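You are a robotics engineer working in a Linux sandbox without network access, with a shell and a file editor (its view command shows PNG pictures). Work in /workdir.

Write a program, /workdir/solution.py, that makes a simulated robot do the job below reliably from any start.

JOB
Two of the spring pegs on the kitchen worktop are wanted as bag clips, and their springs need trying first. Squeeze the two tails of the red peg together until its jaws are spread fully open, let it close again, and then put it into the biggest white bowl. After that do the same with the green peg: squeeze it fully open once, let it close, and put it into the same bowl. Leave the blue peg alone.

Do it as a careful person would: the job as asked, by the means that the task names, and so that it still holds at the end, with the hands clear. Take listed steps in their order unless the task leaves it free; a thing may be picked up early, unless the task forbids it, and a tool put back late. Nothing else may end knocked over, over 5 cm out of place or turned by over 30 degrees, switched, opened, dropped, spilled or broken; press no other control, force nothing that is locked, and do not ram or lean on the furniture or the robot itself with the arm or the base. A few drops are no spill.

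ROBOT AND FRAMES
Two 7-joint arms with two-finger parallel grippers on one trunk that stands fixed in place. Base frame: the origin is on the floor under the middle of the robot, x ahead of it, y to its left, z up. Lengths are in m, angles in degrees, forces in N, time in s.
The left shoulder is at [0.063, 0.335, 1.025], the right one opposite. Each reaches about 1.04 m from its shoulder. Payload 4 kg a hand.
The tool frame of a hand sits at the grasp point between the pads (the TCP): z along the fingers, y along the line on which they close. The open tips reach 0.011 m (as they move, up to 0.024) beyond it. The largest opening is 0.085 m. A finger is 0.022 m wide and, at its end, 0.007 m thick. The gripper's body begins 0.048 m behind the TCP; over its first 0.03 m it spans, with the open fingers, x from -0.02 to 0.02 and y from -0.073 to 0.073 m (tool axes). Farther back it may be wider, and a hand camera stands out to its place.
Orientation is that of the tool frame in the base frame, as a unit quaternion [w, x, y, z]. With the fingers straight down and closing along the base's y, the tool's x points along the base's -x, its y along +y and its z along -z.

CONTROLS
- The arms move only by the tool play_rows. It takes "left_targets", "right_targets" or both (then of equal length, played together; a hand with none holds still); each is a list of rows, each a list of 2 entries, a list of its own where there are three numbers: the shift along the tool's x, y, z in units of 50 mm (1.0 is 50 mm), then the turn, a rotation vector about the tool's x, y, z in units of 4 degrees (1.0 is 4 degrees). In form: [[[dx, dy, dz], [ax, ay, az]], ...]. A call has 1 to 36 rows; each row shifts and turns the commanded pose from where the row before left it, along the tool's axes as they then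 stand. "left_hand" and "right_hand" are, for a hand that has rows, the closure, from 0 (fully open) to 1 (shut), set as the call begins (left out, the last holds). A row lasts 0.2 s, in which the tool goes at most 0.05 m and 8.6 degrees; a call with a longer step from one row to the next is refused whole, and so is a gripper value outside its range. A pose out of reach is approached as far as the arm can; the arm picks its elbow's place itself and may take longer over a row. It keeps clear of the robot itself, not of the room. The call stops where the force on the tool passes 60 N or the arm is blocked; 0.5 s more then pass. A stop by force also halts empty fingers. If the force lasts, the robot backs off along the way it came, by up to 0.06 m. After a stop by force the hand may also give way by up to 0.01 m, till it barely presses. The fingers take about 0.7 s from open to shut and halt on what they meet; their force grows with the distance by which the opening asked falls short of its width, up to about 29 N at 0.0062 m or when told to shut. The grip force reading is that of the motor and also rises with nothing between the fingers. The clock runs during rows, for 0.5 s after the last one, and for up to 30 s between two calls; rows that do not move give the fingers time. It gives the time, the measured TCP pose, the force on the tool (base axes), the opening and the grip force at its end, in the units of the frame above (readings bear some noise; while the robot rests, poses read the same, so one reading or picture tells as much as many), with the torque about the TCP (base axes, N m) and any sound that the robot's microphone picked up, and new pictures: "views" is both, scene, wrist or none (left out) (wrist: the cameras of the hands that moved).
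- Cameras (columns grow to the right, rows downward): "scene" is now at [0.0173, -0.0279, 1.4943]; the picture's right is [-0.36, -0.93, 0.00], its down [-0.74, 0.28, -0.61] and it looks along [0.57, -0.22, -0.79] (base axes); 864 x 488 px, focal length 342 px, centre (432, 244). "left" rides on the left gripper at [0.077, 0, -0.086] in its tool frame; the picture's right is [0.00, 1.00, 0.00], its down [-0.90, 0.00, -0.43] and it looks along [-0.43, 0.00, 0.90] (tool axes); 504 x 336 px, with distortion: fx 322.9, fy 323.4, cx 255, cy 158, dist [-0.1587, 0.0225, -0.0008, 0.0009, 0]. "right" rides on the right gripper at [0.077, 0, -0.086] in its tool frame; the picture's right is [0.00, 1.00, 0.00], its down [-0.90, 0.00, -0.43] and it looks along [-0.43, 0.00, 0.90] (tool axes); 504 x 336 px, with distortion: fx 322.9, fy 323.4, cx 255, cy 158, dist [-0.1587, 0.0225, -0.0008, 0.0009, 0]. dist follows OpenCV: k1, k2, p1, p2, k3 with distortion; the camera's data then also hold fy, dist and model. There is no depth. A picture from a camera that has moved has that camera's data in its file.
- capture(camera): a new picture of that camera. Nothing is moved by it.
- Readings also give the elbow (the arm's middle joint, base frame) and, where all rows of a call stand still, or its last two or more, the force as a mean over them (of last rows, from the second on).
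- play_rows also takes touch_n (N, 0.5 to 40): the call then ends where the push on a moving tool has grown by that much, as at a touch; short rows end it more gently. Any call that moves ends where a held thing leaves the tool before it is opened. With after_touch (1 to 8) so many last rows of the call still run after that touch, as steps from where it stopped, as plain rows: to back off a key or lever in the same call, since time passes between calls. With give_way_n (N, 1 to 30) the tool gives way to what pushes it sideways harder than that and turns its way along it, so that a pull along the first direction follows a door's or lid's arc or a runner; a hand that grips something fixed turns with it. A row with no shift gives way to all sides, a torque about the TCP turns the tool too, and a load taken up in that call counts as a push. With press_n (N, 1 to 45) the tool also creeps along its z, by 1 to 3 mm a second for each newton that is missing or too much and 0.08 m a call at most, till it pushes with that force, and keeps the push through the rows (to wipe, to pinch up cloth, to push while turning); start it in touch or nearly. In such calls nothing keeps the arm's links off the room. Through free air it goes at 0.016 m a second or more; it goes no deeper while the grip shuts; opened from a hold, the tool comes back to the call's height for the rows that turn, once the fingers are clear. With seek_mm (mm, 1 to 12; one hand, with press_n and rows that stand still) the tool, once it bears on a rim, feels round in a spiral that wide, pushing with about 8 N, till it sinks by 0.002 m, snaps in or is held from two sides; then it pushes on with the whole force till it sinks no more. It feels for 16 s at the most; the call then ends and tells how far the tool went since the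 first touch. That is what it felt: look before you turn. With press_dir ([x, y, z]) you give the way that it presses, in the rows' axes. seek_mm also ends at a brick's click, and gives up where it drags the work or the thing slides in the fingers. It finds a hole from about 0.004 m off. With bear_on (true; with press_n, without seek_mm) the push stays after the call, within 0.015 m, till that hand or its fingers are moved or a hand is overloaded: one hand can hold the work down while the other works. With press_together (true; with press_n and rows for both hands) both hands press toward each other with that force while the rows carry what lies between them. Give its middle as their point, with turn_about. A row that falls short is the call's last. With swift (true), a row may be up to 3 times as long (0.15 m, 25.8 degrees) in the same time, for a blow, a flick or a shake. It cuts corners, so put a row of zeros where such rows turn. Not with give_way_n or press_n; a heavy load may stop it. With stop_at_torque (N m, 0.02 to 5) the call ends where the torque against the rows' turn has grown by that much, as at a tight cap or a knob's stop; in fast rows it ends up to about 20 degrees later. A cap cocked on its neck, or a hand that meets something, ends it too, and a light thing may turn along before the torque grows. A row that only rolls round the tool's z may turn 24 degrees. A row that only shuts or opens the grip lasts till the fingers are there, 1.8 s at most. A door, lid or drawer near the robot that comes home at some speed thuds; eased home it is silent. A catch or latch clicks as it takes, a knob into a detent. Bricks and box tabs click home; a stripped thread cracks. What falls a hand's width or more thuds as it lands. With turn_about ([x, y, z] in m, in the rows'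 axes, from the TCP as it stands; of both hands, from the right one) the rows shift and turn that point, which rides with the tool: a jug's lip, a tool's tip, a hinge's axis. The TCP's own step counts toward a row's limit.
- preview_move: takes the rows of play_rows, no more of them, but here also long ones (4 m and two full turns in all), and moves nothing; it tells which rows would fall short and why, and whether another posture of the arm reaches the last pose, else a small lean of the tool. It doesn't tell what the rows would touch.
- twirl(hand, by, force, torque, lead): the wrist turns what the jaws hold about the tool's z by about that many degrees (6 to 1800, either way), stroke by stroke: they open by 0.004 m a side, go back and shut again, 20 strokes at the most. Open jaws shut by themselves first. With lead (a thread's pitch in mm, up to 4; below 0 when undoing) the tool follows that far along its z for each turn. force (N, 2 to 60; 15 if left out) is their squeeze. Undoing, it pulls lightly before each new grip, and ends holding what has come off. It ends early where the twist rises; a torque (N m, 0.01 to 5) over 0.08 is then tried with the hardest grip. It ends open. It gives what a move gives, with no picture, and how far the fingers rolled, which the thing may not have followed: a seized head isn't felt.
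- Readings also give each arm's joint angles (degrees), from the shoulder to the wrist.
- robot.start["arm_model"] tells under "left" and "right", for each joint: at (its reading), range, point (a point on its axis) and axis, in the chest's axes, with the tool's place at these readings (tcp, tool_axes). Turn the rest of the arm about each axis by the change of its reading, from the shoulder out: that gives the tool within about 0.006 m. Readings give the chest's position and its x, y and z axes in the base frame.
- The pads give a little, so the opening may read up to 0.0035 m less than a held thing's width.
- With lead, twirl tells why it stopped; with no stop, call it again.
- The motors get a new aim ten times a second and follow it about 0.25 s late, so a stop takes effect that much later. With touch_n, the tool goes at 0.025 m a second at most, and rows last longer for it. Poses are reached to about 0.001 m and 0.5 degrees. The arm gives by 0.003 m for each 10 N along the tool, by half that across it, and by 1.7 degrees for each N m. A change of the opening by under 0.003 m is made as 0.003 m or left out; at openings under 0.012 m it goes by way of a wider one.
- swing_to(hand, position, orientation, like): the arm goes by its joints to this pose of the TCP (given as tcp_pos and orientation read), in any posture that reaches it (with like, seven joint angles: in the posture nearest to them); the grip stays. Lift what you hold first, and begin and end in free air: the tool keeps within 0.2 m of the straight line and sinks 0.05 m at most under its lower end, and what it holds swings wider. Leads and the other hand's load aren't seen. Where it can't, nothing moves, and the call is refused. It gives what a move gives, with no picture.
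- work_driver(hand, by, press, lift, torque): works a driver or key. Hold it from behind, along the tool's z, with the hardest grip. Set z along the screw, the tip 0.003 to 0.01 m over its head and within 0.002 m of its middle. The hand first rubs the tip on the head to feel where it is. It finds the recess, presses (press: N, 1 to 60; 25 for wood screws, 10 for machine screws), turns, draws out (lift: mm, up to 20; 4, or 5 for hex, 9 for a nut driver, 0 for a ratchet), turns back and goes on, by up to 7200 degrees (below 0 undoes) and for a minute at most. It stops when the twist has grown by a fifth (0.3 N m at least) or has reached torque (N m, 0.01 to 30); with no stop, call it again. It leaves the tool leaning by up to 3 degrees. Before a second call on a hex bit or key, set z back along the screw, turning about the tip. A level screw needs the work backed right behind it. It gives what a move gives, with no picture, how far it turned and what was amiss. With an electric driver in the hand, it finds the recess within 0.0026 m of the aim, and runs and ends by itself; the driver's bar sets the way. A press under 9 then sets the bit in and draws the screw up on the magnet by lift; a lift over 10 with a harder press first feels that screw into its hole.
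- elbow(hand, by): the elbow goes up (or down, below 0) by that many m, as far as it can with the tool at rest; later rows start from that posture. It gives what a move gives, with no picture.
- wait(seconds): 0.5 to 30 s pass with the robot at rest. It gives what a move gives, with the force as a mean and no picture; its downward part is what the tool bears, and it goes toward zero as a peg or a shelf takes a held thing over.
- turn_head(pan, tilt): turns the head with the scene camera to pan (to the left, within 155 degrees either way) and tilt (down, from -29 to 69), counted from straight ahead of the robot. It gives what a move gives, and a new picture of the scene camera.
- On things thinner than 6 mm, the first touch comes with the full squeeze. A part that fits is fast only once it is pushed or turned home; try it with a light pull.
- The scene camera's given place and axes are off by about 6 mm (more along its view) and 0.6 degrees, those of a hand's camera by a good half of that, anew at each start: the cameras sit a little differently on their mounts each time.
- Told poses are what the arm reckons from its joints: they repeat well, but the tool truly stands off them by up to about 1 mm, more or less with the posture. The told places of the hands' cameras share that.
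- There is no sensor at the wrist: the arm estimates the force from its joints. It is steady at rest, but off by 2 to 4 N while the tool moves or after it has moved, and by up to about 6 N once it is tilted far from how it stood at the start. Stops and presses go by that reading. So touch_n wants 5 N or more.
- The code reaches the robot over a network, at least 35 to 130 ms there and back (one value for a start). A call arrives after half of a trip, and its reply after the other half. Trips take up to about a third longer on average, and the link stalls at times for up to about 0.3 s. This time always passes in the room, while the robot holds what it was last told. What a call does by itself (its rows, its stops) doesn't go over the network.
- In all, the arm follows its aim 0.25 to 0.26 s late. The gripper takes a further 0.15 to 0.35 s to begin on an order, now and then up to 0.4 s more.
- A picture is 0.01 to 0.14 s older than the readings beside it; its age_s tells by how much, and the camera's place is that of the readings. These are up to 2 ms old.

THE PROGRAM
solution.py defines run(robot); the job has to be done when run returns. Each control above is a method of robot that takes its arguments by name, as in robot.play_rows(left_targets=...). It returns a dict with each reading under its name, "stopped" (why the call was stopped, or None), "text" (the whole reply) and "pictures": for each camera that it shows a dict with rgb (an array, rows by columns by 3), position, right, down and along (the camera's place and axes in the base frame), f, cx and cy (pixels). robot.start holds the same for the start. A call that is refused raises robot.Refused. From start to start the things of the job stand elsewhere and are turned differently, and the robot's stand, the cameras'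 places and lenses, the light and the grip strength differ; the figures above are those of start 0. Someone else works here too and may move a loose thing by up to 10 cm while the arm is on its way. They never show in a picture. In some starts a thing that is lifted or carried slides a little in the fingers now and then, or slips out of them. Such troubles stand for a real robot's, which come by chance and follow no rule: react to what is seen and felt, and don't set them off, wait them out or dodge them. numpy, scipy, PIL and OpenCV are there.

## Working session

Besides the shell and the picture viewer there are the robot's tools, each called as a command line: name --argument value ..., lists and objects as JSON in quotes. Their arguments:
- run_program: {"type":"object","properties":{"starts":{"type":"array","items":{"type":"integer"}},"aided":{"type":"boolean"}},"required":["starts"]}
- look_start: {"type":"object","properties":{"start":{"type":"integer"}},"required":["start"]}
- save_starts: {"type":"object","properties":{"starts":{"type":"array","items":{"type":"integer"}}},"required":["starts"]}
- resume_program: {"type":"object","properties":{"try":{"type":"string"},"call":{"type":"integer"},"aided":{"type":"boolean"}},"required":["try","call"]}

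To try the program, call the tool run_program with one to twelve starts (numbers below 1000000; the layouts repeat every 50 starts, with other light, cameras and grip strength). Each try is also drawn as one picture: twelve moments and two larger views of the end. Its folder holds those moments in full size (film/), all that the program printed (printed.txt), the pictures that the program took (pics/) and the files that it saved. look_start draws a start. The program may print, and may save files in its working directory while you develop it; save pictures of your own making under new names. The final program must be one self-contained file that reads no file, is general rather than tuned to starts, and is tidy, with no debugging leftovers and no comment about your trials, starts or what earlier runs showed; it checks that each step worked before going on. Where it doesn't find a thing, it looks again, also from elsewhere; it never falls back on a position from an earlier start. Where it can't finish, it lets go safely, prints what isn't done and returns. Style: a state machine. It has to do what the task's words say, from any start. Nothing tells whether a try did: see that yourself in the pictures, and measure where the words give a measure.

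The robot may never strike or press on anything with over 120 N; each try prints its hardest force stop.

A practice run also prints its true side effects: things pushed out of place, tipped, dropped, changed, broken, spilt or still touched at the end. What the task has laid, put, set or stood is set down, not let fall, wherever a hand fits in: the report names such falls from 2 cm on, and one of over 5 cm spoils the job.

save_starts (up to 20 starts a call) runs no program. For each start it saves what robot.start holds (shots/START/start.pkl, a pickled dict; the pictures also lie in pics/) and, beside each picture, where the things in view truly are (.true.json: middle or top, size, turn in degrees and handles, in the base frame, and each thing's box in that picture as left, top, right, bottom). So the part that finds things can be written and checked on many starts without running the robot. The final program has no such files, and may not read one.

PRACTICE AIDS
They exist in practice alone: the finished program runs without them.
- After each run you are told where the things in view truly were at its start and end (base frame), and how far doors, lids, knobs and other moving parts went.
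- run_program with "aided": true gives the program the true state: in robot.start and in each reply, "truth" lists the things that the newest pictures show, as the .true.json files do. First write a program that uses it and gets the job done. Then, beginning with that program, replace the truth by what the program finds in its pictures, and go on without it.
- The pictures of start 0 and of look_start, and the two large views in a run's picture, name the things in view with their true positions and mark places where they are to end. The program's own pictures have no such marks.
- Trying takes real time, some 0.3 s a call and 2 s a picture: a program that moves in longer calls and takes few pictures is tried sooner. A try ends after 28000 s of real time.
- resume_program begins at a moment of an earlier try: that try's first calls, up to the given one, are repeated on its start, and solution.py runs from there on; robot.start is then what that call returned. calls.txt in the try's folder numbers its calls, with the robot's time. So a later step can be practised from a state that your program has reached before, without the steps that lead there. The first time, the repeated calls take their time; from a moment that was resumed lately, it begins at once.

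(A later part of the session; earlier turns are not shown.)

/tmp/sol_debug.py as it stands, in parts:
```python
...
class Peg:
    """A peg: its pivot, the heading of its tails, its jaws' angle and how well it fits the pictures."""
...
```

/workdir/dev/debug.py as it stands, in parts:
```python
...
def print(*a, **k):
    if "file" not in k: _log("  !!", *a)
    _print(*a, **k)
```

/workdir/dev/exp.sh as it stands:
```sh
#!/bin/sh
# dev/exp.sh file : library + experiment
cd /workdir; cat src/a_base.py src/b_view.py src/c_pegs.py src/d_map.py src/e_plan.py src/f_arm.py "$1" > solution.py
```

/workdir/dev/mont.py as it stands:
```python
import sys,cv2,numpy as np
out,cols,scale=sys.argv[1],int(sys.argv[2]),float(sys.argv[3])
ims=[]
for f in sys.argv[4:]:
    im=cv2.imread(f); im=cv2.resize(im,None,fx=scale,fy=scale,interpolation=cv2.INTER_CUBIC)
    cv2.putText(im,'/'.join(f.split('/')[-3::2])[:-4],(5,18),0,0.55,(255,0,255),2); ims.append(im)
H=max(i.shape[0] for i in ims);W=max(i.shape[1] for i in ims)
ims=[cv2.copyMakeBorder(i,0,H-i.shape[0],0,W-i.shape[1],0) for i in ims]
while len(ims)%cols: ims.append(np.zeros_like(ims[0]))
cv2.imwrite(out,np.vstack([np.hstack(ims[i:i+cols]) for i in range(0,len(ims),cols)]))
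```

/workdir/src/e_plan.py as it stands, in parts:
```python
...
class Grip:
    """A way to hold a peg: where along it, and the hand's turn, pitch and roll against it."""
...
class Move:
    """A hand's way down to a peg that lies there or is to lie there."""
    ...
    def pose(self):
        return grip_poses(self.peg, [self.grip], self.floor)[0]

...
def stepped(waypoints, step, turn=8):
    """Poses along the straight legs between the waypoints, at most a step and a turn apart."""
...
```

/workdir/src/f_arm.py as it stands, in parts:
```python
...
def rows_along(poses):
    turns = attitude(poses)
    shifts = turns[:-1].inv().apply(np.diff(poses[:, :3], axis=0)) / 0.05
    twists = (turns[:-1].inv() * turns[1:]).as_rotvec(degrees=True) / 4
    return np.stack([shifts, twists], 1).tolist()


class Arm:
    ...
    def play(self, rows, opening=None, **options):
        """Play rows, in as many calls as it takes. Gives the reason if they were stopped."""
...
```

run_program --starts '[205,255,33,34,35,36,37]'

```text
start 205: the program ran to its end; ended at 259 s after 131 calls; force stops 0; side effects: none; picture: runs/034_start205/film.png
truly, at the start (base frame, m): first peg lever middle [0.89, -0.133, 0.915], turned to -0.0 degrees (shut 0.0, open 24.0); clothes peg middle [0.892, -0.143, 0.915], turned -163.0 degrees; noodle bowl middle [0.671, -0.203, 0.946], turned 23.0 degrees; fifth peg lever middle [0.722, 0.145, 0.915], turned to -0.0 degrees (shut 0.0, open 24.0); clothes peg middle [0.724, 0.135, 0.915], turned -157.0 degrees; clothes peg middle [0.589, -0.036, 0.915], turned 180.0 degrees; fourth peg lever middle [0.591, -0.025, 0.915], turned to -0.0 degrees (shut 0.0, open 24.0); dipping dish middle [0.63, 0.2, 0.927], turned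 180.0 degrees; dish sponge middle [0.595, 0.35, 0.925]; dipping sauce bottle lid middle [0.75, 0.2, 1.073], turned -90.0 degrees; dipping sauce bottle middle [0.75, 0.2, 0.994], turned -90.0 degrees
truly, at the end (base frame, m): noodle bowl middle [0.671, -0.203, 0.946], turned 23.0 degrees; fifth peg lever middle [0.668, -0.199, 0.93], turned to -0.0 degrees (shut 0.0, open 24.0); clothes peg middle [0.676, -0.206, 0.93], turned -120.0 degrees; dish sponge middle [0.595, 0.35, 0.925]; green scouring sponge middle [0.595, 0.53, 0.922]; mango cube middle [0.662, -0.414, 0.925], turned -171.0 degrees; mango cube middle [0.663, -0.449, 0.925], turned -176.0 degrees; mango plate middle [0.68, -0.43, 0.919], turned 171.0 degrees; mango cube middle [0.699, -0.449, 0.925], turned 180.0 degrees; mango cube middle [0.7, -0.412, 0.925], turned -169.0 degrees
truly, parts that move: first peg lever turns from 0 (shut) to 24 (open) degrees: -0 at the start, -0 to 24 on the way, -0 at the end; fifth peg lever turns from 0 (shut) to 24 (open) degrees: -0 at the start, -0 to 24 on the way, -0 at the end; fourth peg lever turns from 0 (shut) to 24 (open) degrees: -0 at the start, -0 to -0 on the way, -0 at the end; steamer switch slides from 0 (shut) to 2 (open) mm: -0 at the start, -0 to -0 on the way, -0 at the end; blender speed dial turns from 0 (shut) to 120 (open) degrees: 0 at the start, 0 to 0 on the way, 0 at the end; blender drive turns from 0 (shut) to 180 (open) degrees: -0 at the start, -0 to -0 on the way, -0 at the end
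Trouble: the red peg is not between the fingers

start 255: the program ran to its end; ended at 364 s after 173 calls; force stops 0; side effects: none; picture: runs/034_start255/film.png
truly, at the start (base frame, m): first peg lever middle [0.89, -0.133, 0.915], turned to -0.0 degrees (shut 0.0, open 24.0); clothes peg middle [0.892, -0.143, 0.915], turned -163.0 degrees; noodle bowl middle [0.671, -0.203, 0.946], turned 23.0 degrees; fifth peg lever middle [0.722, 0.145, 0.915], turned to -0.0 degrees (shut 0.0, open 24.0); clothes peg middle [0.724, 0.135, 0.915], turned -157.0 degrees; dipping dish middle [0.63, 0.2, 0.927], turned 180.0 degrees; fourth peg lever middle [0.591, -0.025, 0.915], turned to -0.0 degrees (shut 0.0, open 24.0); dish sponge middle [0.595, 0.35, 0.925]; clothes peg middle [0.589, -0.036, 0.915], turned 180.0 degrees; dipping sauce bottle lid middle [0.75, 0.2, 1.073], turned -90.0 degrees
truly, at the end (base frame, m): first peg lever middle [0.666, -0.199, 0.919], turned to -0.0 degrees (shut 0.0, open 24.0); clothes peg middle [0.676, -0.202, 0.919], turned -99.0 degrees; noodle bowl middle [0.671, -0.203, 0.946], turned 23.0 degrees; fifth peg lever middle [0.674, -0.199, 0.93], turned to -0.0 degrees (shut 0.0, open 24.0); clothes peg middle [0.668, -0.208, 0.93], turned 160.0 degrees; dish sponge middle [0.595, 0.35, 0.925]; green scouring sponge middle [0.595, 0.53, 0.922]; mango cube middle [0.662, -0.414, 0.925], turned -171.0 degrees; mango cube middle [0.663, -0.449, 0.925], turned -176.0 degrees; mango plate middle [0.68, -0.43, 0.919], turned 171.0 degrees; mango cube middle [0.699, -0.449, 0.925], turned 180.0 degrees; mango cube middle [0.7, -0.412, 0.925], turned -169.0 degrees
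truly, parts that move: first peg lever turns from 0 (shut) to 24 (open) degrees: -0 at the start, -0 to 24 on the way, -0 at the end; fifth peg lever turns from 0 (shut) to 24 (open) degrees: -0 at the start, -0 to 24 on the way, -0 at the end; fourth peg lever turns from 0 (shut) to 24 (open) degrees: -0 at the start, -0 to -0 on the way, -0 at the end; steamer switch slides from 0 (shut) to 2 (open) mm: -0 at the start, -0 to -0 on the way, -0 at the end; blender speed dial turns from 0 (shut) to 120 (open) degrees: 0 at the start, 0 to 0 on the way, 0 at the end; blender drive turns from 0 (shut) to 180 (open) degrees: -0 at the start, -0 to -0 on the way, -0 at the end
Trouble: the red peg is not between the fingers

start 33: the program ran to its end; ended at 192 s after 96 calls; force stops 0; side effects: none; picture: runs/034_start33/film.png
truly, at the start (base frame, m): first peg lever middle [0.606, 0.039, 0.915], turned to -0.0 degrees (shut 0.0, open 24.0); clothes peg middle [0.613, 0.031, 0.915], turned -130.0 degrees; noodle bowl middle [0.621, -0.154, 0.946], turned 56.0 degrees; fifth peg lever middle [0.694, 0.166, 0.915], turned to -0.0 degrees (shut 0.0, open 24.0); clothes peg middle [0.703, 0.161, 0.915], turned -106.0 degrees; dipping dish middle [0.58, 0.25, 0.927], turned -180.0 degrees; dipping sauce bottle lid middle [0.7, 0.25, 1.073], turned -90.0 degrees; clothes peg middle [0.539, 0.014, 0.915], turned -180.0 degrees; fourth peg lever middle [0.541, 0.025, 0.915], turned to -0.0 degrees (shut 0.0, open 24.0); dish sponge middle [0.545, 0.4, 0.925]; dipping sauce bottle middle [0.7, 0.25, 0.994], turned -90.0 degrees; mango cube middle [0.612, -0.363, 0.925], turned -171.0 degrees
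truly, at the end (base frame, m): first peg lever middle [0.615, -0.152, 0.919], turned to -0.0 degrees (shut 0.0, open 24.0); clothes peg middle [0.625, -0.156, 0.919], turned -101.0 degrees; noodle bowl middle [0.621, -0.154, 0.946], turned 56.0 degrees; fifth peg lever middle [0.614, -0.149, 0.93], turned to -0.0 degrees (shut 0.0, open 24.0); clothes peg middle [0.612, -0.159, 0.93], turned -179.0 degrees; dish sponge middle [0.545, 0.4, 0.925]; green scouring sponge middle [0.545, 0.58, 0.922]; mango cube middle [0.613, -0.398, 0.925], turned -176.0 degrees; mango cube middle [0.612, -0.363, 0.925], turned -171.0 degrees; mango plate middle [0.63, -0.38, 0.919], turned 171.0 degrees; dipping dish middle [0.58, 0.25, 0.927], turned -180.0 degrees; mango cube middle [0.649, -0.399, 0.925], turned 180.0 degrees; mango cube middle [0.65, -0.362, 0.925], turned -169.0 degrees; dipping sauce bottle lid middle [0.7, 0.25, 1.073], turned -90.0 degrees; dipping sauce bottle middle [0.7, 0.25, 0.994], turned -90.0 degrees
truly, parts that move: first peg lever turns from 0 (shut) to 24 (open) degrees: -0 at the start, -0 to 24 on the way, -0 at the end; fifth peg lever turns from 0 (shut) to 24 (open) degrees: -0 at the start, -0 to 24 on the way, -0 at the end; fourth peg lever turns from 0 (shut) to 24 (open) degrees: -0 at the start, -0 to -0 on the way, -0 at the end; steamer switch slides from 0 (shut) to 2 (open) mm: -0 at the start, -0 to -0 on the way, -0 at the end; blender speed dial turns from 0 (shut) to 120 (open) degrees: 0 at the start, 0 to 0 on the way, 0 at the end; blender drive turns from 0 (shut) to 180 (open) degrees: -0 at the start, -0 to -0 on the way, -0 at the end

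start 34: the program ran to its end; ended at 226 s after 110 calls; force stops 0; side effects: none; picture: runs/034_start34/film.png
truly, at the start (base frame, m): first peg lever middle [0.689, 0.055, 0.915], turned to -0.0 degrees (shut 0.0, open 24.0); clothes peg middle [0.68, 0.059, 0.915], turned 75.0 degrees; noodle bowl middle [0.604, -0.195, 0.946], turned -60.0 degrees; fifth peg lever middle [0.578, 0.05, 0.915], turned to -0.0 degrees (shut 0.0, open 24.0); clothes peg middle [0.587, 0.045, 0.915], turned -108.0 degrees; clothes peg middle [0.539, -0.036, 0.915], turned -180.0 degrees; fourth peg lever middle [0.541, -0.025, 0.915], turned to -0.0 degrees (shut 0.0, open 24.0); dipping dish middle [0.58, 0.2, 0.927], turned -180.0 degrees; dipping sauce bottle lid middle [0.7, 0.2, 1.073], turned -90.0 degrees; dish sponge middle [0.545, 0.35, 0.925]; dipping sauce bottle middle [0.7, 0.2, 0.994], turned -90.0 degrees
truly, at the end (base frame, m): first peg lever middle [0.608, -0.19, 0.919], turned to -0.0 degrees (shut 0.0, open 24.0); clothes peg middle [0.603, -0.2, 0.919], turned 161.0 degrees; noodle bowl middle [0.604, -0.195, 0.946], turned -60.0 degrees; fifth peg lever middle [0.603, -0.19, 0.93], turned to -0.0 degrees (shut 0.0, open 24.0); clothes peg middle [0.608, -0.199, 0.93], turned -140.0 degrees; dish sponge middle [0.545, 0.35, 0.925]; green scouring sponge middle [0.545, 0.53, 0.922]; mango cube middle [0.613, -0.448, 0.925], turned -176.0 degrees; mango cube middle [0.612, -0.413, 0.925], turned -171.0 degrees; mango plate middle [0.63, -0.43, 0.919], turned 171.0 degrees; mango cube middle [0.649, -0.449, 0.925], turned 180.0 degrees; mango cube middle [0.65, -0.412, 0.925], turned -169.0 degrees; dipping dish middle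 [0.58, 0.2, 0.927], turned -180.0 degrees; dipping sauce bottle lid middle [0.7, 0.2, 1.073], turned -90.0 degrees
truly, parts that move: first peg lever turns from 0 (shut) to 24 (open) degrees: -0 at the start, -0 to 24 on the way, -0 at the end; fifth peg lever turns from 0 (shut) to 24 (open) degrees: -0 at the start, -0 to 24 on the way, -0 at the end; fourth peg lever turns from 0 (shut) to 24 (open) degrees: -0 at the start, -0 to -0 on the way, -0 at the end; steamer switch slides from 0 (shut) to 2 (open) mm: -0 at the start, -0 to -0 on the way, -0 at the end; blender speed dial turns from 0 (shut) to 120 (open) degrees: 0 at the start, 0 to 0 on the way, 0 at the end; blender drive turns from 0 (shut) to 180 (open) degrees: -0 at the start, -0 to -0 on the way, -0 at the end
Trouble: the red peg is not between the fingers

start 35: the program ran to its end; ended at 251 s after 127 calls; force stops 0; side effects: none; picture: runs/034_start35/film.png
truly, at the start (base frame, m): first peg lever middle [0.763, 0.114, 0.915], turned to -0.0 degrees (shut 0.0, open 24.0); clothes peg middle [0.767, 0.124, 0.915], turned -12.0 degrees; noodle bowl middle [0.58, -0.186, 0.946], turned -178.0 degrees; fifth peg lever middle [0.615, 0.138, 0.915], turned to -0.0 degrees (shut 0.0, open 24.0); clothes peg middle [0.609, 0.129, 0.915], turned 159.0 degrees; clothes peg middle [0.539, -0.036, 0.915], turned 180.0 degrees; fourth peg lever middle [0.541, -0.025, 0.915], turned to -0.0 degrees (shut 0.0, open 24.0); dipping dish middle [0.58, 0.2, 0.927], turned 180.0 degrees; dish sponge middle [0.545, 0.35, 0.925]; dipping sauce bottle lid middle [0.7, 0.2, 1.073], turned -90.0 degrees; dipping sauce bottle middle [0.7, 0.2, 0.994], turned -90.0 degrees
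truly, at the end (base frame, m): first peg lever middle [0.572, -0.184, 0.919], turned to -0.0 degrees (shut 0.0, open 24.0); noodle bowl middle [0.58, -0.186, 0.946], turned -178.0 degrees; fifth peg lever middle [0.575, -0.182, 0.93], turned to -0.0 degrees (shut 0.0, open 24.0); clothes peg middle [0.583, -0.188, 0.93], turned -120.0 degrees; dish sponge middle [0.545, 0.35, 0.925]; green scouring sponge middle [0.545, 0.53, 0.922]; mango cube middle [0.612, -0.413, 0.925], turned -171.0 degrees; mango cube middle [0.613, -0.448, 0.925], turned -176.0 degrees; mango plate middle [0.63, -0.43, 0.919], turned 171.0 degrees; mango cube middle [0.649, -0.449, 0.925], turned 180.0 degrees; mango cube middle [0.65, -0.412, 0.925], turned -169.0 degrees; dipping dish middle [0.58, 0.2, 0.927], turned 180.0 degrees; dipping sauce bottle lid middle [0.7, 0.2, 1.073], turned -90.0 degrees
truly, parts that move: first peg lever turns from 0 (shut) to 24 (open) degrees: -0 at the start, -0 to 24 on the way, -0 at the end; fifth peg lever turns from 0 (shut) to 24 (open) degrees: -0 at the start, -0 to 24 on the way, -0 at the end; fourth peg lever turns from 0 (shut) to 24 (open) degrees: -0 at the start, -0 to -0 on the way, -0 at the end; steamer switch slides from 0 (shut) to 2 (open) mm: -0 at the start, -0 to -0 on the way, -0 at the end; blender speed dial turns from 0 (shut) to 120 (open) degrees: 0 at the start, 0 to 0 on the way, 0 at the end; blender drive turns from 0 (shut) to 180 (open) degrees: -0 at the start, -0 to -0 on the way, -0 at the end
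Trouble: the green peg is not between the fingers

start 36: the program ran to its end; ended at 214 s after 100 calls; force stops 0; side effects: none; picture: runs/034_start36/film.png
truly, at the start (base frame, m): first peg lever middle [0.644, 0.124, 0.915], turned to -0.0 degrees (shut 0.0, open 24.0); clothes peg middle [0.655, 0.121, 0.915], turned -95.0 degrees; noodle bowl middle [0.583, -0.133, 0.946], turned -143.0 degrees; fifth peg lever middle [0.731, 0.125, 0.915], turned to -0.0 degrees (shut 0.0, open 24.0); clothes peg middle [0.725, 0.133, 0.915], turned 44.0 degrees; dipping dish middle [0.58, 0.25, 0.927], turned 180.0 degrees; clothes peg middle [0.539, 0.014, 0.915], turned 180.0 degrees; dish sponge middle [0.545, 0.4, 0.925]; fourth peg lever middle [0.541, 0.025, 0.915], turned to -0.0 degrees (shut 0.0, open 24.0); dipping sauce bottle lid middle [0.7, 0.25, 1.073], turned -90.0 degrees; dipping sauce bottle middle [0.7, 0.25, 0.994], turned -90.0 degrees; green scouring sponge middle [0.545, 0.58, 0.922]; mango cube middle [0.612, -0.363, 0.925], turned -171.0 degrees
truly, at the end (base frame, m): first peg lever middle [0.577, -0.131, 0.919], turned to -0.0 degrees (shut 0.0, open 24.0); clothes peg middle [0.588, -0.131, 0.919], turned -81.0 degrees; noodle bowl middle [0.583, -0.133, 0.946], turned -143.0 degrees; fifth peg lever middle [0.58, -0.137, 0.93], turned to -0.0 degrees (shut 0.0, open 24.0); clothes peg middle [0.588, -0.13, 0.93], turned -40.0 degrees; dish sponge middle [0.545, 0.4, 0.925]; green scouring sponge middle [0.545, 0.58, 0.922]; mango cube middle [0.613, -0.398, 0.925], turned -176.0 degrees; mango cube middle [0.612, -0.363, 0.925], turned -171.0 degrees; mango plate middle [0.63, -0.38, 0.919], turned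 171.0 degrees; dipping dish middle [0.58, 0.25, 0.927], turned 180.0 degrees; mango cube middle [0.649, -0.399, 0.925], turned 180.0 degrees; mango cube middle [0.65, -0.362, 0.925], turned -169.0 degrees; dipping sauce bottle lid middle [0.7, 0.25, 1.073], turned -90.0 degrees; dipping sauce bottle middle [0.7, 0.25, 0.994], turned -90.0 degrees
truly, parts that move: first peg lever turns from 0 (shut) to 24 (open) degrees: -0 at the start, -0 to 24 on the way, -0 at the end; fifth peg lever turns from 0 (shut) to 24 (open) degrees: -0 at the start, -0 to 24 on the way, -0 at the end; fourth peg lever turns from 0 (shut) to 24 (open) degrees: -0 at the start, -0 to -0 on the way, -0 at the end; steamer switch slides from 0 (shut) to 2 (open) mm: -0 at the start, -0 to -0 on the way, -0 at the end; blender speed dial turns from 0 (shut) to 120 (open) degrees: 0 at the start, 0 to 0 on the way, 0 at the end; blender drive turns from 0 (shut) to 180 (open) degrees: -0 at the start, -0 to -0 on the way, -0 at the end

start 37: the program ran to its end; ended at 215 s after 107 calls; force stops 0; side effects: none; picture: runs/034_start37/film.png
truly, at the start (base frame, m): first peg lever middle [0.729, 0.162, 0.915], turned to -0.0 degrees (shut 0.0, open 24.0); clothes peg middle [0.738, 0.168, 0.915], turned -47.0 degrees; noodle bowl middle [0.601, -0.138, 0.946], turned 141.0 degrees; fifth peg lever middle [0.713, 0.026, 0.915], turned to -0.0 degrees (shut 0.0, open 24.0); clothes peg middle [0.709, 0.016, 0.915], turned 171.0 degrees; clothes peg middle [0.539, 0.014, 0.915], turned 180.0 degrees; green scouring sponge middle [0.545, 0.58, 0.922]; fourth peg lever middle [0.541, 0.025, 0.915], turned to -0.0 degrees (shut 0.0, open 24.0); dish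 sponge middle [0.545, 0.4, 0.925]; mango cube middle [0.612, -0.363, 0.925], turned -171.0 degrees; mango cube middle [0.613, -0.398, 0.925], turned -176.0 degrees
truly, at the end (base frame, m): first peg lever middle [0.594, -0.14, 0.919], turned to -0.0 degrees (shut 0.0, open 24.0); clothes peg middle [0.604, -0.136, 0.919], turned -60.0 degrees; noodle bowl middle [0.601, -0.138, 0.946], turned 141.0 degrees; fifth peg lever middle [0.597, -0.132, 0.93], turned to -0.0 degrees (shut 0.0, open 24.0); clothes peg middle [0.592, -0.141, 0.93], turned 161.0 degrees; dish sponge middle [0.545, 0.4, 0.925]; green scouring sponge middle [0.545, 0.58, 0.922]; mango cube middle [0.613, -0.398, 0.925], turned -176.0 degrees; mango cube middle [0.612, -0.363, 0.925], turned -171.0 degrees; mango plate middle [0.63, -0.38, 0.919], turned 171.0 degrees; dipping dish middle [0.58, 0.25, 0.927], turned 180.0 degrees; mango cube middle [0.649, -0.399, 0.925], turned 180.0 degrees; mango cube middle [0.65, -0.362, 0.925], turned -169.0 degrees; dipping sauce bottle lid middle [0.7, 0.25, 1.073], turned -90.0 degrees; dipping sauce bottle middle [0.7, 0.25, 0.994], turned -90.0 degrees
truly, parts that move: first peg lever turns from 0 (shut) to 24 (open) degrees: -0 at the start, -0 to 24 on the way, -0 at the end; fifth peg lever turns from 0 (shut) to 24 (open) degrees: -0 at the start, -0 to 24 on the way, -0 at the end; fourth peg lever turns from 0 (shut) to 24 (open) degrees: -0 at the start, -0 to -0 on the way, -0 at the end; steamer switch slides from 0 (shut) to 2 (open) mm: -0 at the start, -0 to -0 on the way, -0 at the end; blender speed dial turns from 0 (shut) to 120 (open) degrees: 0 at the start, 0 to 0 on the way, 0 at the end; blender drive turns from 0 (shut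) to 180 (open) degrees: -0 at the start, -0 to -0 on the way, -0 at the end
```

```bash
cd /workdir && python3 dev/brief.py runs/034_*; python3 dev/mont.py dev/m0.png 4 0.6 $(for d in runs/034_*; do ls $d/pics/*.png | tail -1; done)
```

```text
=== runs/034_start205 
[14s SURVEY] 
 squeeze l a26 t150 p50 r0 cl1.6 @0.89,-0.14,-163 d0 b(0.00,v0.86,0.0) !! the red peg is not between the fingers 
[67s SURVEY] 
 squeeze r a32 t-180 p20 r0 cl7.9 @0.81,-0.09,-176 d1 b(0.93,v1.00,0.6) SQ(10.4,23.0,v0.92) 
 put_in_bowl r a-11 t-180 p35 r0 cl8.6 @0.81,-0.09,-176 d1 b(0.92,v1.00,1.3) g13.6 down r a-11 t-180 p25 r0 cl10.6 d2 
 squeeze l a32 t-180 p15 r6 cl14.7 @0.72,0.14,-157 d1 b(0.89,v1.00,1.3) SQ(10.4,21.4,v0.91) 
 put_aside r a-11 t-150 p40 r0 cl12.4 @0.73,0.14,-158 d0 b(0.88,v0.98,1.2) g13.6 aside r a-11 t-180 p40 r0 cl25.5 @0.66,0.04,160 d1 
 put_in_bowl r a-11 t-180 p10 r0 cl33.7 @0.66,0.04,157 d1 b(0.83,v1.00,0.7) g14.4 down r a-11 t-180 p10 r0 cl9.0 d9!
=== runs/034_start255 
[14s SURVEY] 
 squeeze l a26 t150 p50 r0 cl-0.1 @0.89,-0.14,-163 d2 b(0.00,v0.83,0.0) !! the red peg is not between the fingers 
[70s SURVEY] 
 put_aside r a26 t150 p30 r0 cl9.6 @0.85,-0.11,-161 BACK d1 b(0.98,v0.79,1.3) g10.8 lifted [-0.021, -0.021, 0.0, 0.0, 0.0, 0.0] aside r a26 t180 p30 r0 cl30.1 @0.67,0.04,160 d0 
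 roll_over l a4 t90 p0 r0 cl38.5 @0.67,0.04,160 BACK d0 b(0.98,v0.99,0.9) g60.7 aside l a4 t90 p60 r0 cl12.0 @0.66,0.05,-80 d0 
 squeeze r a32 t-180 p10 r0 cl34.2 @0.67,0.05,-84 d1 b(0.94,v1.00,0.3) SQ(9.9,24.7,v0.93) 
 put_in_bowl r a-11 t-180 p15 r0 cl33.1 @0.67,0.05,-84 d1 b(0.92,v1.00,1.0) g14.3 down r a-11 t-180 p15 r0 cl10.2 d0 
 squeeze l a32 t-180 p20 r6 cl14.5 @0.73,0.14,-157 d0 b(0.88,v1.00,0.8) SQ(9.7,20.7,v0.89) 
 put_aside r a-11 t-150 p40 r0 cl10.8 @0.72,0.14,-157 d0 b(0.87,v0.97,1.3) g13.6 aside r a-11 t-180 p40 r0 cl25.5 @0.66,0.04,160 d1 
 put_in_bowl r a-11 t-180 p10 r0 cl33.7 @0.66,0.04,159 d1 b(0.84,v1.00,0.7) g14.1 down r a-11 t-180 p10 r0 cl9.6 d9!
=== runs/034_start33 
[14s SURVEY] 
 put_aside r a-11 t-180 p0 r0 cl32.6 @0.61,0.04,-130 d1 b(0.87,v1.00,1.0) g14.3 aside r a-11 t-180 p0 r0 cl34.1 @0.65,0.03,-60 d0 
 squeeze r a32 t-180 p0 r0 cl26.4 @0.65,0.02,-60 d1 b(0.94,v1.00,1.1) SQ(9.6,24.0,v0.90) 
 put_in_bowl r a-11 t-180 p0 r0 cl33.8 @0.65,0.02,-59 d1 b(0.92,v1.00,1.4) g14.3 down r a-11 t-180 p0 r0 cl7.9 d1 
 squeeze r a32 t-180 p25 r0 cl31.4 @0.70,0.17,-104 d1 b(0.93,v1.00,0.8) SQ(9.6,22.3,v0.90) 
 put_in_bowl r a-11 t-180 p35 r0 cl26.5 @0.70,0.17,-106 d1 b(0.87,v0.98,0.3) g13.5 down r a-11 t-180 p25 r0 cl11.3 d9!
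=== runs/034_start34 
[14s SURVEY] 
 squeeze l a32 t-180 p0 r0 cl23.2 @0.69,0.06,76 d1 b(0.00,v1.00,0.0) !! the red peg is not between the fingers 
[67s SURVEY] 
 squeeze l a32 t-180 p15 r6 cl15.8 @0.75,0.04,108 d0 b(0.92,v1.00,0.6) SQ(10.0,22.4,v0.91) 
 put_in_bowl l a-11 t-180 p25 r6 cl7.1 @0.74,0.04,108 d1 b(0.91,v1.00,0.7) g13.9 down l a-11 t-180 p20 r0 cl10.8 d1 
 squeeze r a32 t-180 p0 r0 cl29.5 @0.58,0.05,-111 d1 b(0.88,v1.00,1.1) SQ(10.0,22.2,v0.86) 
 put_in_bowl r a-11 t-180 p0 r0 cl33.8 @0.58,0.05,-109 d0 b(0.83,v1.00,0.4) g13.9 down r a-11 t-180 p0 r0 cl7.9 d8!
=== runs/034_start35 
[14s SURVEY] 
 squeeze l a32 t0 p40 r6 cl11.2 @0.76,0.12,-12 d1 b(0.85,v0.67,2.1) SQ(9.2,18.0,v0.19) 
 put_in_bowl l a-11 t0 p15 r6 cl8.1 @0.76,0.12,-13 d1 b(0.88,v1.00,0.9) g14.9 down l a-11 t0 p10 r0 cl7.9 d1 
 put_aside l a-11 t170 p0 r6 cl17.2 @0.61,0.13,158 d1 b(0.75,v0.84,2.3) g14.5 aside l a-11 t180 p0 r0 cl34.1 @0.62,0.05,160 d2 
 squeeze l a32 t-180 p0 r0 cl34.4 @0.62,0.05,164 d0 b(0.85,v1.00,0.6) SQ(9.9,19.3,v0.84) 
 put_in_bowl r a-11 t-180 p0 r0 cl33.8 @0.62,0.05,163 d1 b(0.54,v1.00,1.9) !! the green peg is not between the fingers 
[170s SURVEY] 
 put_in_bowl r a-11 t-180 p15 r0 cl33.1 @0.62,0.05,163 d1 b(0.84,v1.00,0.8) g13.9 down r a-11 t-180 p15 r0 cl10.0 d8!
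=== runs/034_start36 
[15s SURVEY] 
 squeeze r a32 t-180 p10 r0 cl29.8 @0.65,0.12,-95 d0 b(0.95,v1.00,0.6) SQ(9.7,24.3,v0.93) 
 put_in_bowl l a-11 t0 p0 r0 cl26.3 @0.65,0.12,-96 d0 b(0.89,v1.00,1.4) g14.4 down l a-11 t0 p0 r0 cl7.0 d1 
 squeeze l a32 t-180 p-45 r0 cl16.8 @0.73,0.13,44 d1 b(0.71,v1.00,2.3) SQ(9.7,18.2,v0.67) 
 put_in_bowl l a-11 t0 p0 r-6 cl19.8 @0.73,0.13,43 d1 b(0.86,v1.00,0.8) g14.4 down l a-11 t0 p0 r0 cl7.0 d9! 
[175s SURVEY]
=== runs/034_start37 
[16s SURVEY] 
 put_aside l a4 t90 p20 r0 cl13.7 @0.73,0.17,-47 d1 b(0.89,v1.00,1.2) g62.1 aside l a4 t90 p20 r0 cl34.7 @0.61,0.09,-60 d0 
 squeeze r a32 t-180 p10 r0 cl34.2 @0.61,0.09,-60 d1 b(0.94,v1.00,1.0) SQ(9.9,24.0,v0.92) 
 put_in_bowl l a-11 t0 p5 r0 cl33.9 @0.61,0.09,-60 d1 b(0.87,v1.00,0.5) g14.5 down l a-11 t0 p5 r0 cl8.0 d1 
 squeeze l a32 t-180 p15 r0 cl29.0 @0.71,0.02,171 d1 b(0.89,v1.00,0.7) SQ(10.4,20.0,v0.88) 
 put_in_bowl r a-11 t-180 p30 r0 cl17.1 @0.71,0.02,170 d1 b(0.90,v0.98,0.5) g13.9 down r a-11 t-180 p20 r0 cl10.2 d11!
```

View /workdir/dev/m0.png

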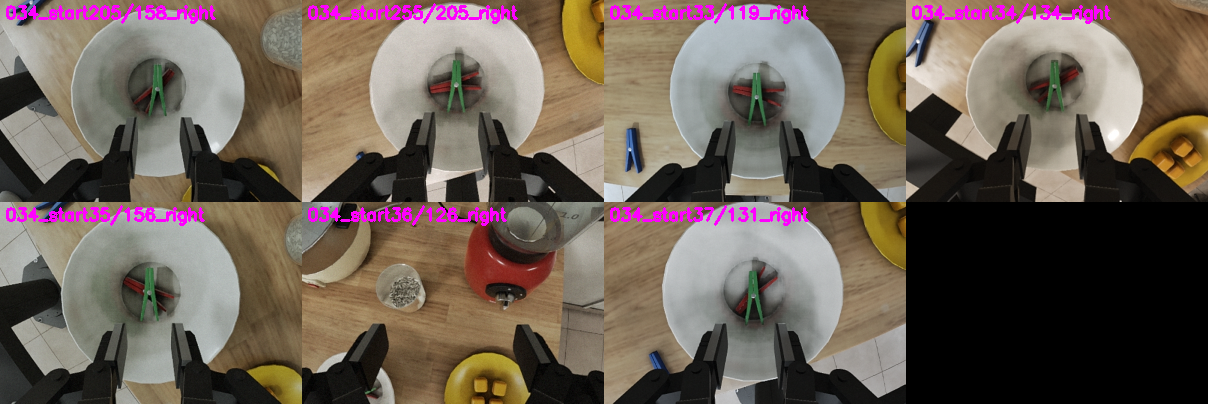

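```bash
cd /workdir && python3 dev/mont.py dev/m0.png 3 0.8 $(ls runs/034_start255/pics/*left.png | sed -n 9,10p) $(ls runs/034_start255/pics/*right.png | sed -n 16,16p) $(ls runs/034_start205/pics/*left.png | sed -n 9,10p) $(ls runs/033_start105/pics/*left.png | sed -n 27,27p); sed -n 6,12p runs/034_start255/log.txt | cut -c1-170; sed -n 20,27p runs/034_start255/calls.txt
```

```text
  squeeze: left a26 t150 p50 r0 o38 slant1.0 cl-0.1 worth-17.4 (0.8914,-0.1369) yaw -163.2 spr 0.0 fit 7.72 [0.857, -0.141, 0.934, 48.677, -11.425, -13.209]
45s approach red
  route [[0.79, -0.13, 0.99, 49.0, -11.0, -13.0]]
  look ok=True surprise=0 bowl [ 0.67  -0.202] 0.91 red (0.8925,-0.1370) yaw -163.8 spr 0.0 fit 0.95 joints [-128.2, -58.9, -136.2, 50.5, -28.3, 32.1, -11.1]
60s reach_down red
  down 0.0017 None
  between#2 w 0.0381 f 0.1 spr 0.0 fit 0.00 vis 0.83 shift 0.0
20 57.4 s play_rows
21 58.8 s play_rows
22 59.6 s play_rows
23 64.2 s play_rows
24 65.6 s play_rows
25 66.4 s play_rows
26 67.3 s play_rows
27 69.9 s play_rows
```

View /workdir/dev/m0.png

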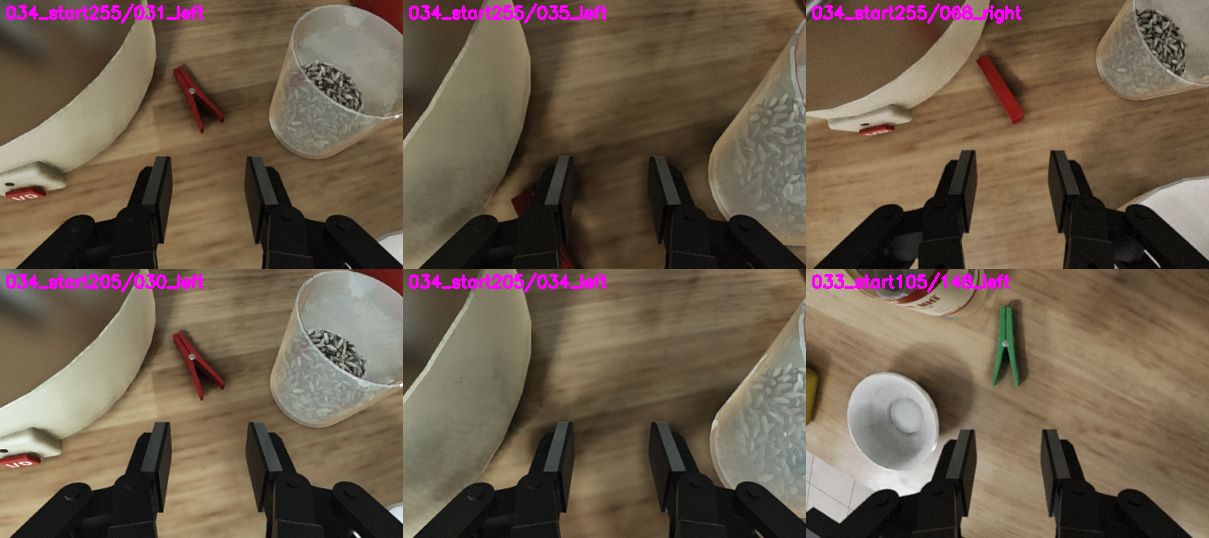

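```bash
cd /workdir && sed -n 6,10p runs/034_start205/log.txt | cut -c1-170; cat > dev/e9.py <<'E'

def run(robot):
    a=Arm(robot,'left'); a.mount_error=np.zeros(3)
    m=Move('left',Grip(0.026,150,50,0,0.004),Peg(np.array([0.8925,-0.1370]),-163.8),1.0,0,0)
    p=a.pose.copy()
    for k in range(1,7):
        a.play(rows_along(stepped([a.pose,p+(m.pose()-p)*k/6],0.004)),views='wrist',touch_n=8)
        print(k,a.reply['stopped'],a.reply['left_force'],a.pose.round(3).tolist(),a.reply.get('sound'))
E
dev/exp.sh dev/e9.py
```

```text
  squeeze: left a26 t150 p50 r0 o38 slant1.0 cl1.6 worth-15.7 (0.8930,-0.1366) yaw -162.6 spr 0.0 fit 6.62 [0.858, -0.141, 0.934, 48.796, -10.906, -12.599]
42s approach red
  route [[0.79, -0.13, 0.99, 49.0, -11.0, -13.0]]
  look ok=True surprise=0 bowl [ 0.6714 -0.2034] 0.88 red (0.8935,-0.1363) yaw -163.1 spr 0.0 fit 0.95 joints [-129.7, -58.2, -141.0, 49.7, -20.5, 31.7, -16.1]
58s reach_down red
```

resume_program --try "034_start255" --call 22

```text
start 255: the program ran to its end; ended at 69 s after 6 calls; force stops 0; side effects: none; picture: runs/035_start255/film.png
truly, at the start (base frame, m): first peg lever middle [0.89, -0.133, 0.915], turned to -0.0 degrees (shut 0.0, open 24.0); clothes peg middle [0.892, -0.143, 0.915], turned -163.0 degrees; noodle bowl middle [0.671, -0.203, 0.946], turned 23.0 degrees; fifth peg lever middle [0.722, 0.145, 0.915], turned to -0.0 degrees (shut 0.0, open 24.0); clothes peg middle [0.724, 0.135, 0.915], turned -157.0 degrees; dipping dish middle [0.63, 0.2, 0.927], turned 180.0 degrees; fourth peg lever middle [0.591, -0.025, 0.915], turned to -0.0 degrees (shut 0.0, open 24.0); dish sponge middle [0.595, 0.35, 0.925]; clothes peg middle [0.589, -0.036, 0.915], turned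 180.0 degrees; dipping sauce bottle lid middle [0.75, 0.2, 1.073], turned -90.0 degrees
truly, at the end (base frame, m): first peg lever middle [0.846, -0.108, 0.922], turned to -0.0 degrees (shut 0.0, open 24.0); clothes peg middle [0.844, -0.109, 0.912], turned -162.0 degrees; noodle bowl middle [0.671, -0.203, 0.946], turned 23.0 degrees; fifth peg lever middle [0.722, 0.145, 0.915], turned to -0.0 degrees (shut 0.0, open 24.0); clothes peg middle [0.724, 0.135, 0.915], turned -157.0 degrees; rice cup middle [0.85, -0.23, 0.953], turned -167.0 degrees; steamer switch middle [0.827, -0.01, 0.945], slid to -0.0 (shut 0.0, open 0.002); electric steamer middle [0.937, -0.01, 0.953], turned -90.0 degrees; steamer tier middle [0.94, -0.01, 1.033], turned -90.0 degrees; electric steamer cord middle [1.057, -0.157, 0.989]; steamer lid middle [0.94, -0.01, 1.099], turned -90.0 degrees; blender cord middle [1.045, -0.295, 0.991]; blender speed dial middle [0.857, -0.42, 0.995], turned to 0.0 degrees (shut 0.0, open 120.0); blender middle [0.95, -0.42, 0.985], turned -90.0 degrees; electric steamer plug middle [1.1, -0.197, 1.1], turned -90.0 degrees; mango cube middle [0.7, -0.412, 0.925], turned -169.0 degrees
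truly, parts that move: first peg lever turns from 0 (shut) to 24 (open) degrees: -0 at the start, -0 to -0 on the way, -0 at the end; fifth peg lever turns from 0 (shut) to 24 (open) degrees: -0 at the start, -0 to -0 on the way, -0 at the end; fourth peg lever turns from 0 (shut) to 24 (open) degrees: -0 at the start, -0 to -0 on the way, -0 at the end; steamer switch slides from 0 (shut) to 2 (open) mm: -0 at the start, -0 to -0 on the way, -0 at the end; blender speed dial turns from 0 (shut) to 120 (open) degrees: 0 at the start, 0 to 0 on the way, 0 at the end
1 None [-0.2, -1.3, -0.1] [0.804, -0.128, 0.98, 48.592, -11.269, -13.043] None
2 None [-0.3, -0.3, -0.4] [0.814, -0.131, 0.971, 48.367, -11.752, -13.671] None
3 None [-0.7, -0.9, -0.7] [0.826, -0.133, 0.961, 48.958, -11.439, -13.324] None
4 None [0.1, -0.7, -0.6] [0.836, -0.135, 0.953, 48.522, -11.911, -13.434] None
5 None [0.5, -0.3, -0.1] [0.847, -0.138, 0.944, 48.641, -11.804, -13.434] None
6 None [-0.5, -0.4, -0.4] [0.857, -0.141, 0.934, 48.394, -11.821, -13.811] None
```

```bash
cd /workdir && python3 dev/mont.py dev/m0.png 3 0.7 $(ls runs/035_start255/pics/*left.png | tail -6)
```

```text
(no output)
```

View /workdir/dev/m0.png

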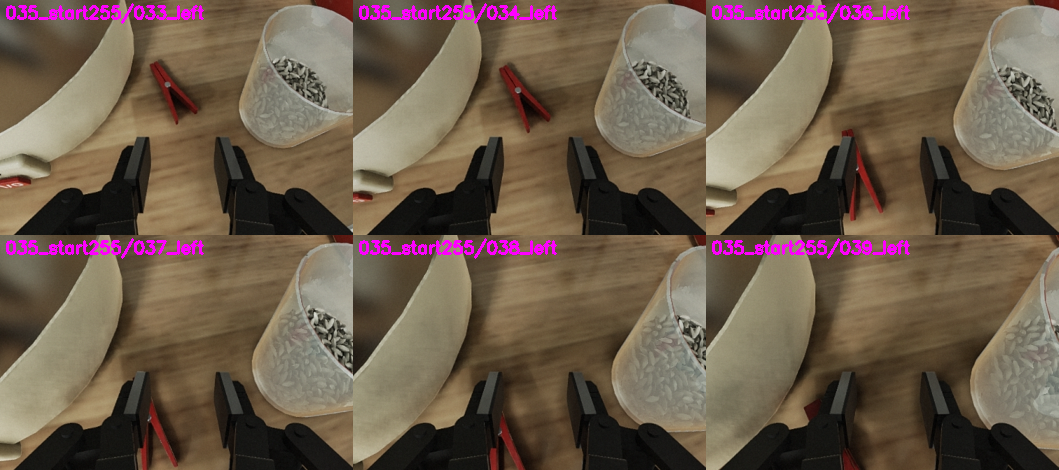

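```bash
cd /workdir && grep -n "between#" runs/034_start35/log.txt | cut -c1-100; grep -h "between#" runs/02[4-9]*/log.txt runs/03[34]*/log.txt | awk '{print $9, $11, $13}' | sort -n | head -24 | tr '\n' ';'; n=$(grep "fit 0.54" runs/034_start35/log.txt | sed 's/.*#\([0-9]*\).*/\1/'); ls runs/034_start35/pics/*right.png | sed -n 9,12p;  python3 dev/mont.py dev/m0.png 3 1 runs/034_start35/sq$n.png $(ls runs/034_start35/pics/*right.png | sed -n 9,10p)
```

```text
12:  between#2 w 0.0337 f 0.0 spr 0.0 fit 0.85 vis 0.67 shift 2.1
25:  between#6 w 0.0277 f 0.1 spr 0.0 fit 0.88 vis 1.00 shift 0.9
44:  between#10 w 0.0251 f 0.0 spr 0.0 fit 0.75 vis 0.84 shift 2.3
62:  between#14 w 0.0340 f 0.1 spr 0.0 fit 0.85 vis 1.00 shift 0.6
76:  between#18 w 0.0271 f 0.1 spr 0.0 fit 0.54 vis 1.00 shift 1.9
90:  between#20 w 0.0271 f 0.1 spr 0.0 fit 0.84 vis 1.00 shift 0.8
0.00 0.83 0.0;0.00 0.83 0.0;0.00 0.86 0.0;0.00 0.99 0.0;0.00 1.00 0.0;0.00 1.00 0.0;0.00 1.00 0.0;0.00 1.00 0.0;0.00 1.00 0.0;0.54 1.00 1.9;0.62 1.00 1.2;0.71 1.00 2.3;0.75 0.84 2.3;0.80 0.68 4.8;0.80 1.00 0.6;0.80 1.00 1.9;0.81 1.00 1.6;0.82 1.00 0.8;0.82 1.00 1.0;0.82 1.00 1.5;0.82 1.00 1.7;0.83 1.00 0.4;0.83 1.00 0.4;0.83 1.00 0.5;runs/034_start35/pics/106_right.png
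runs/034_start35/pics/110_right.png
runs/034_start35/pics/126_right.png
runs/034_start35/pics/127_right.png
```

View /workdir/dev/m0.png

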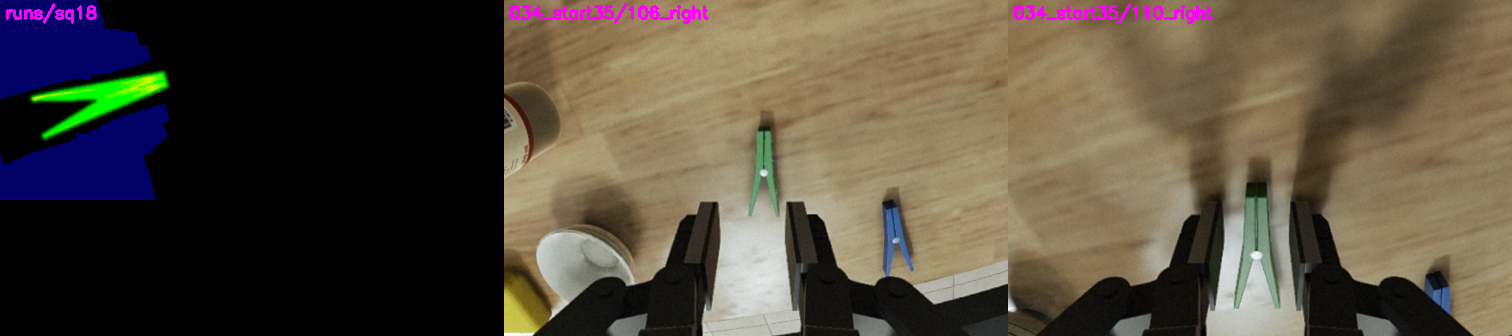

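```bash
cd /workdir && cat > dev/t19.py <<'E'
import cv2,numpy as np,sys
from PIL import Image
rgb=np.array(Image.open('/workdir/runs/034_start35/pics/110_right.png').convert('RGB'))
log=np.log(cv2.GaussianBlur(rgb.astype(np.float32),(0,0),.8)+8); light=log.mean(2); w=log[...,0]-log[...,2]; t=(log[...,0]+log[...,2])/2-log[...,1]
brown=(w>.38)&(w<1.1)&(abs(t+.05)<.12)&(light>3.9)
wood=[np.median(a[brown]) for a in(light,w,t)]; print(wood)
for n,(x,y) in dict(jaw=(243,215),jaw2=(254,230),tail=(236,285),tail2=(262,285),glare=(250,295),glare2=(226,250),glare3=(275,250),wood=(100,200)).items():
    print(n,rgb[y,x],[round(float(a[y,x]-b),2) for a,b in zip((light,w,t),wood)])
E
python3 dev/t19.py
```

```text
[np.float32(4.7312403), np.float32(0.459455), np.float32(-0.08127737)]
jaw [115 143 119] [0.17, -0.49, -0.11]
jaw2 [122 151 128] [0.21, -0.5, -0.1]
tail [130 159 136] [0.3, -0.49, -0.07]
tail2 [138 167 144] [0.31, -0.51, -0.08]
glare [205 207 204] [0.62, -0.46, 0.07]
glare2 [201 206 204] [0.63, -0.48, 0.06]
glare3 [169 171 163] [0.43, -0.42, 0.05]
wood [144 128  98] [0.12, -0.09, 0.01]
```

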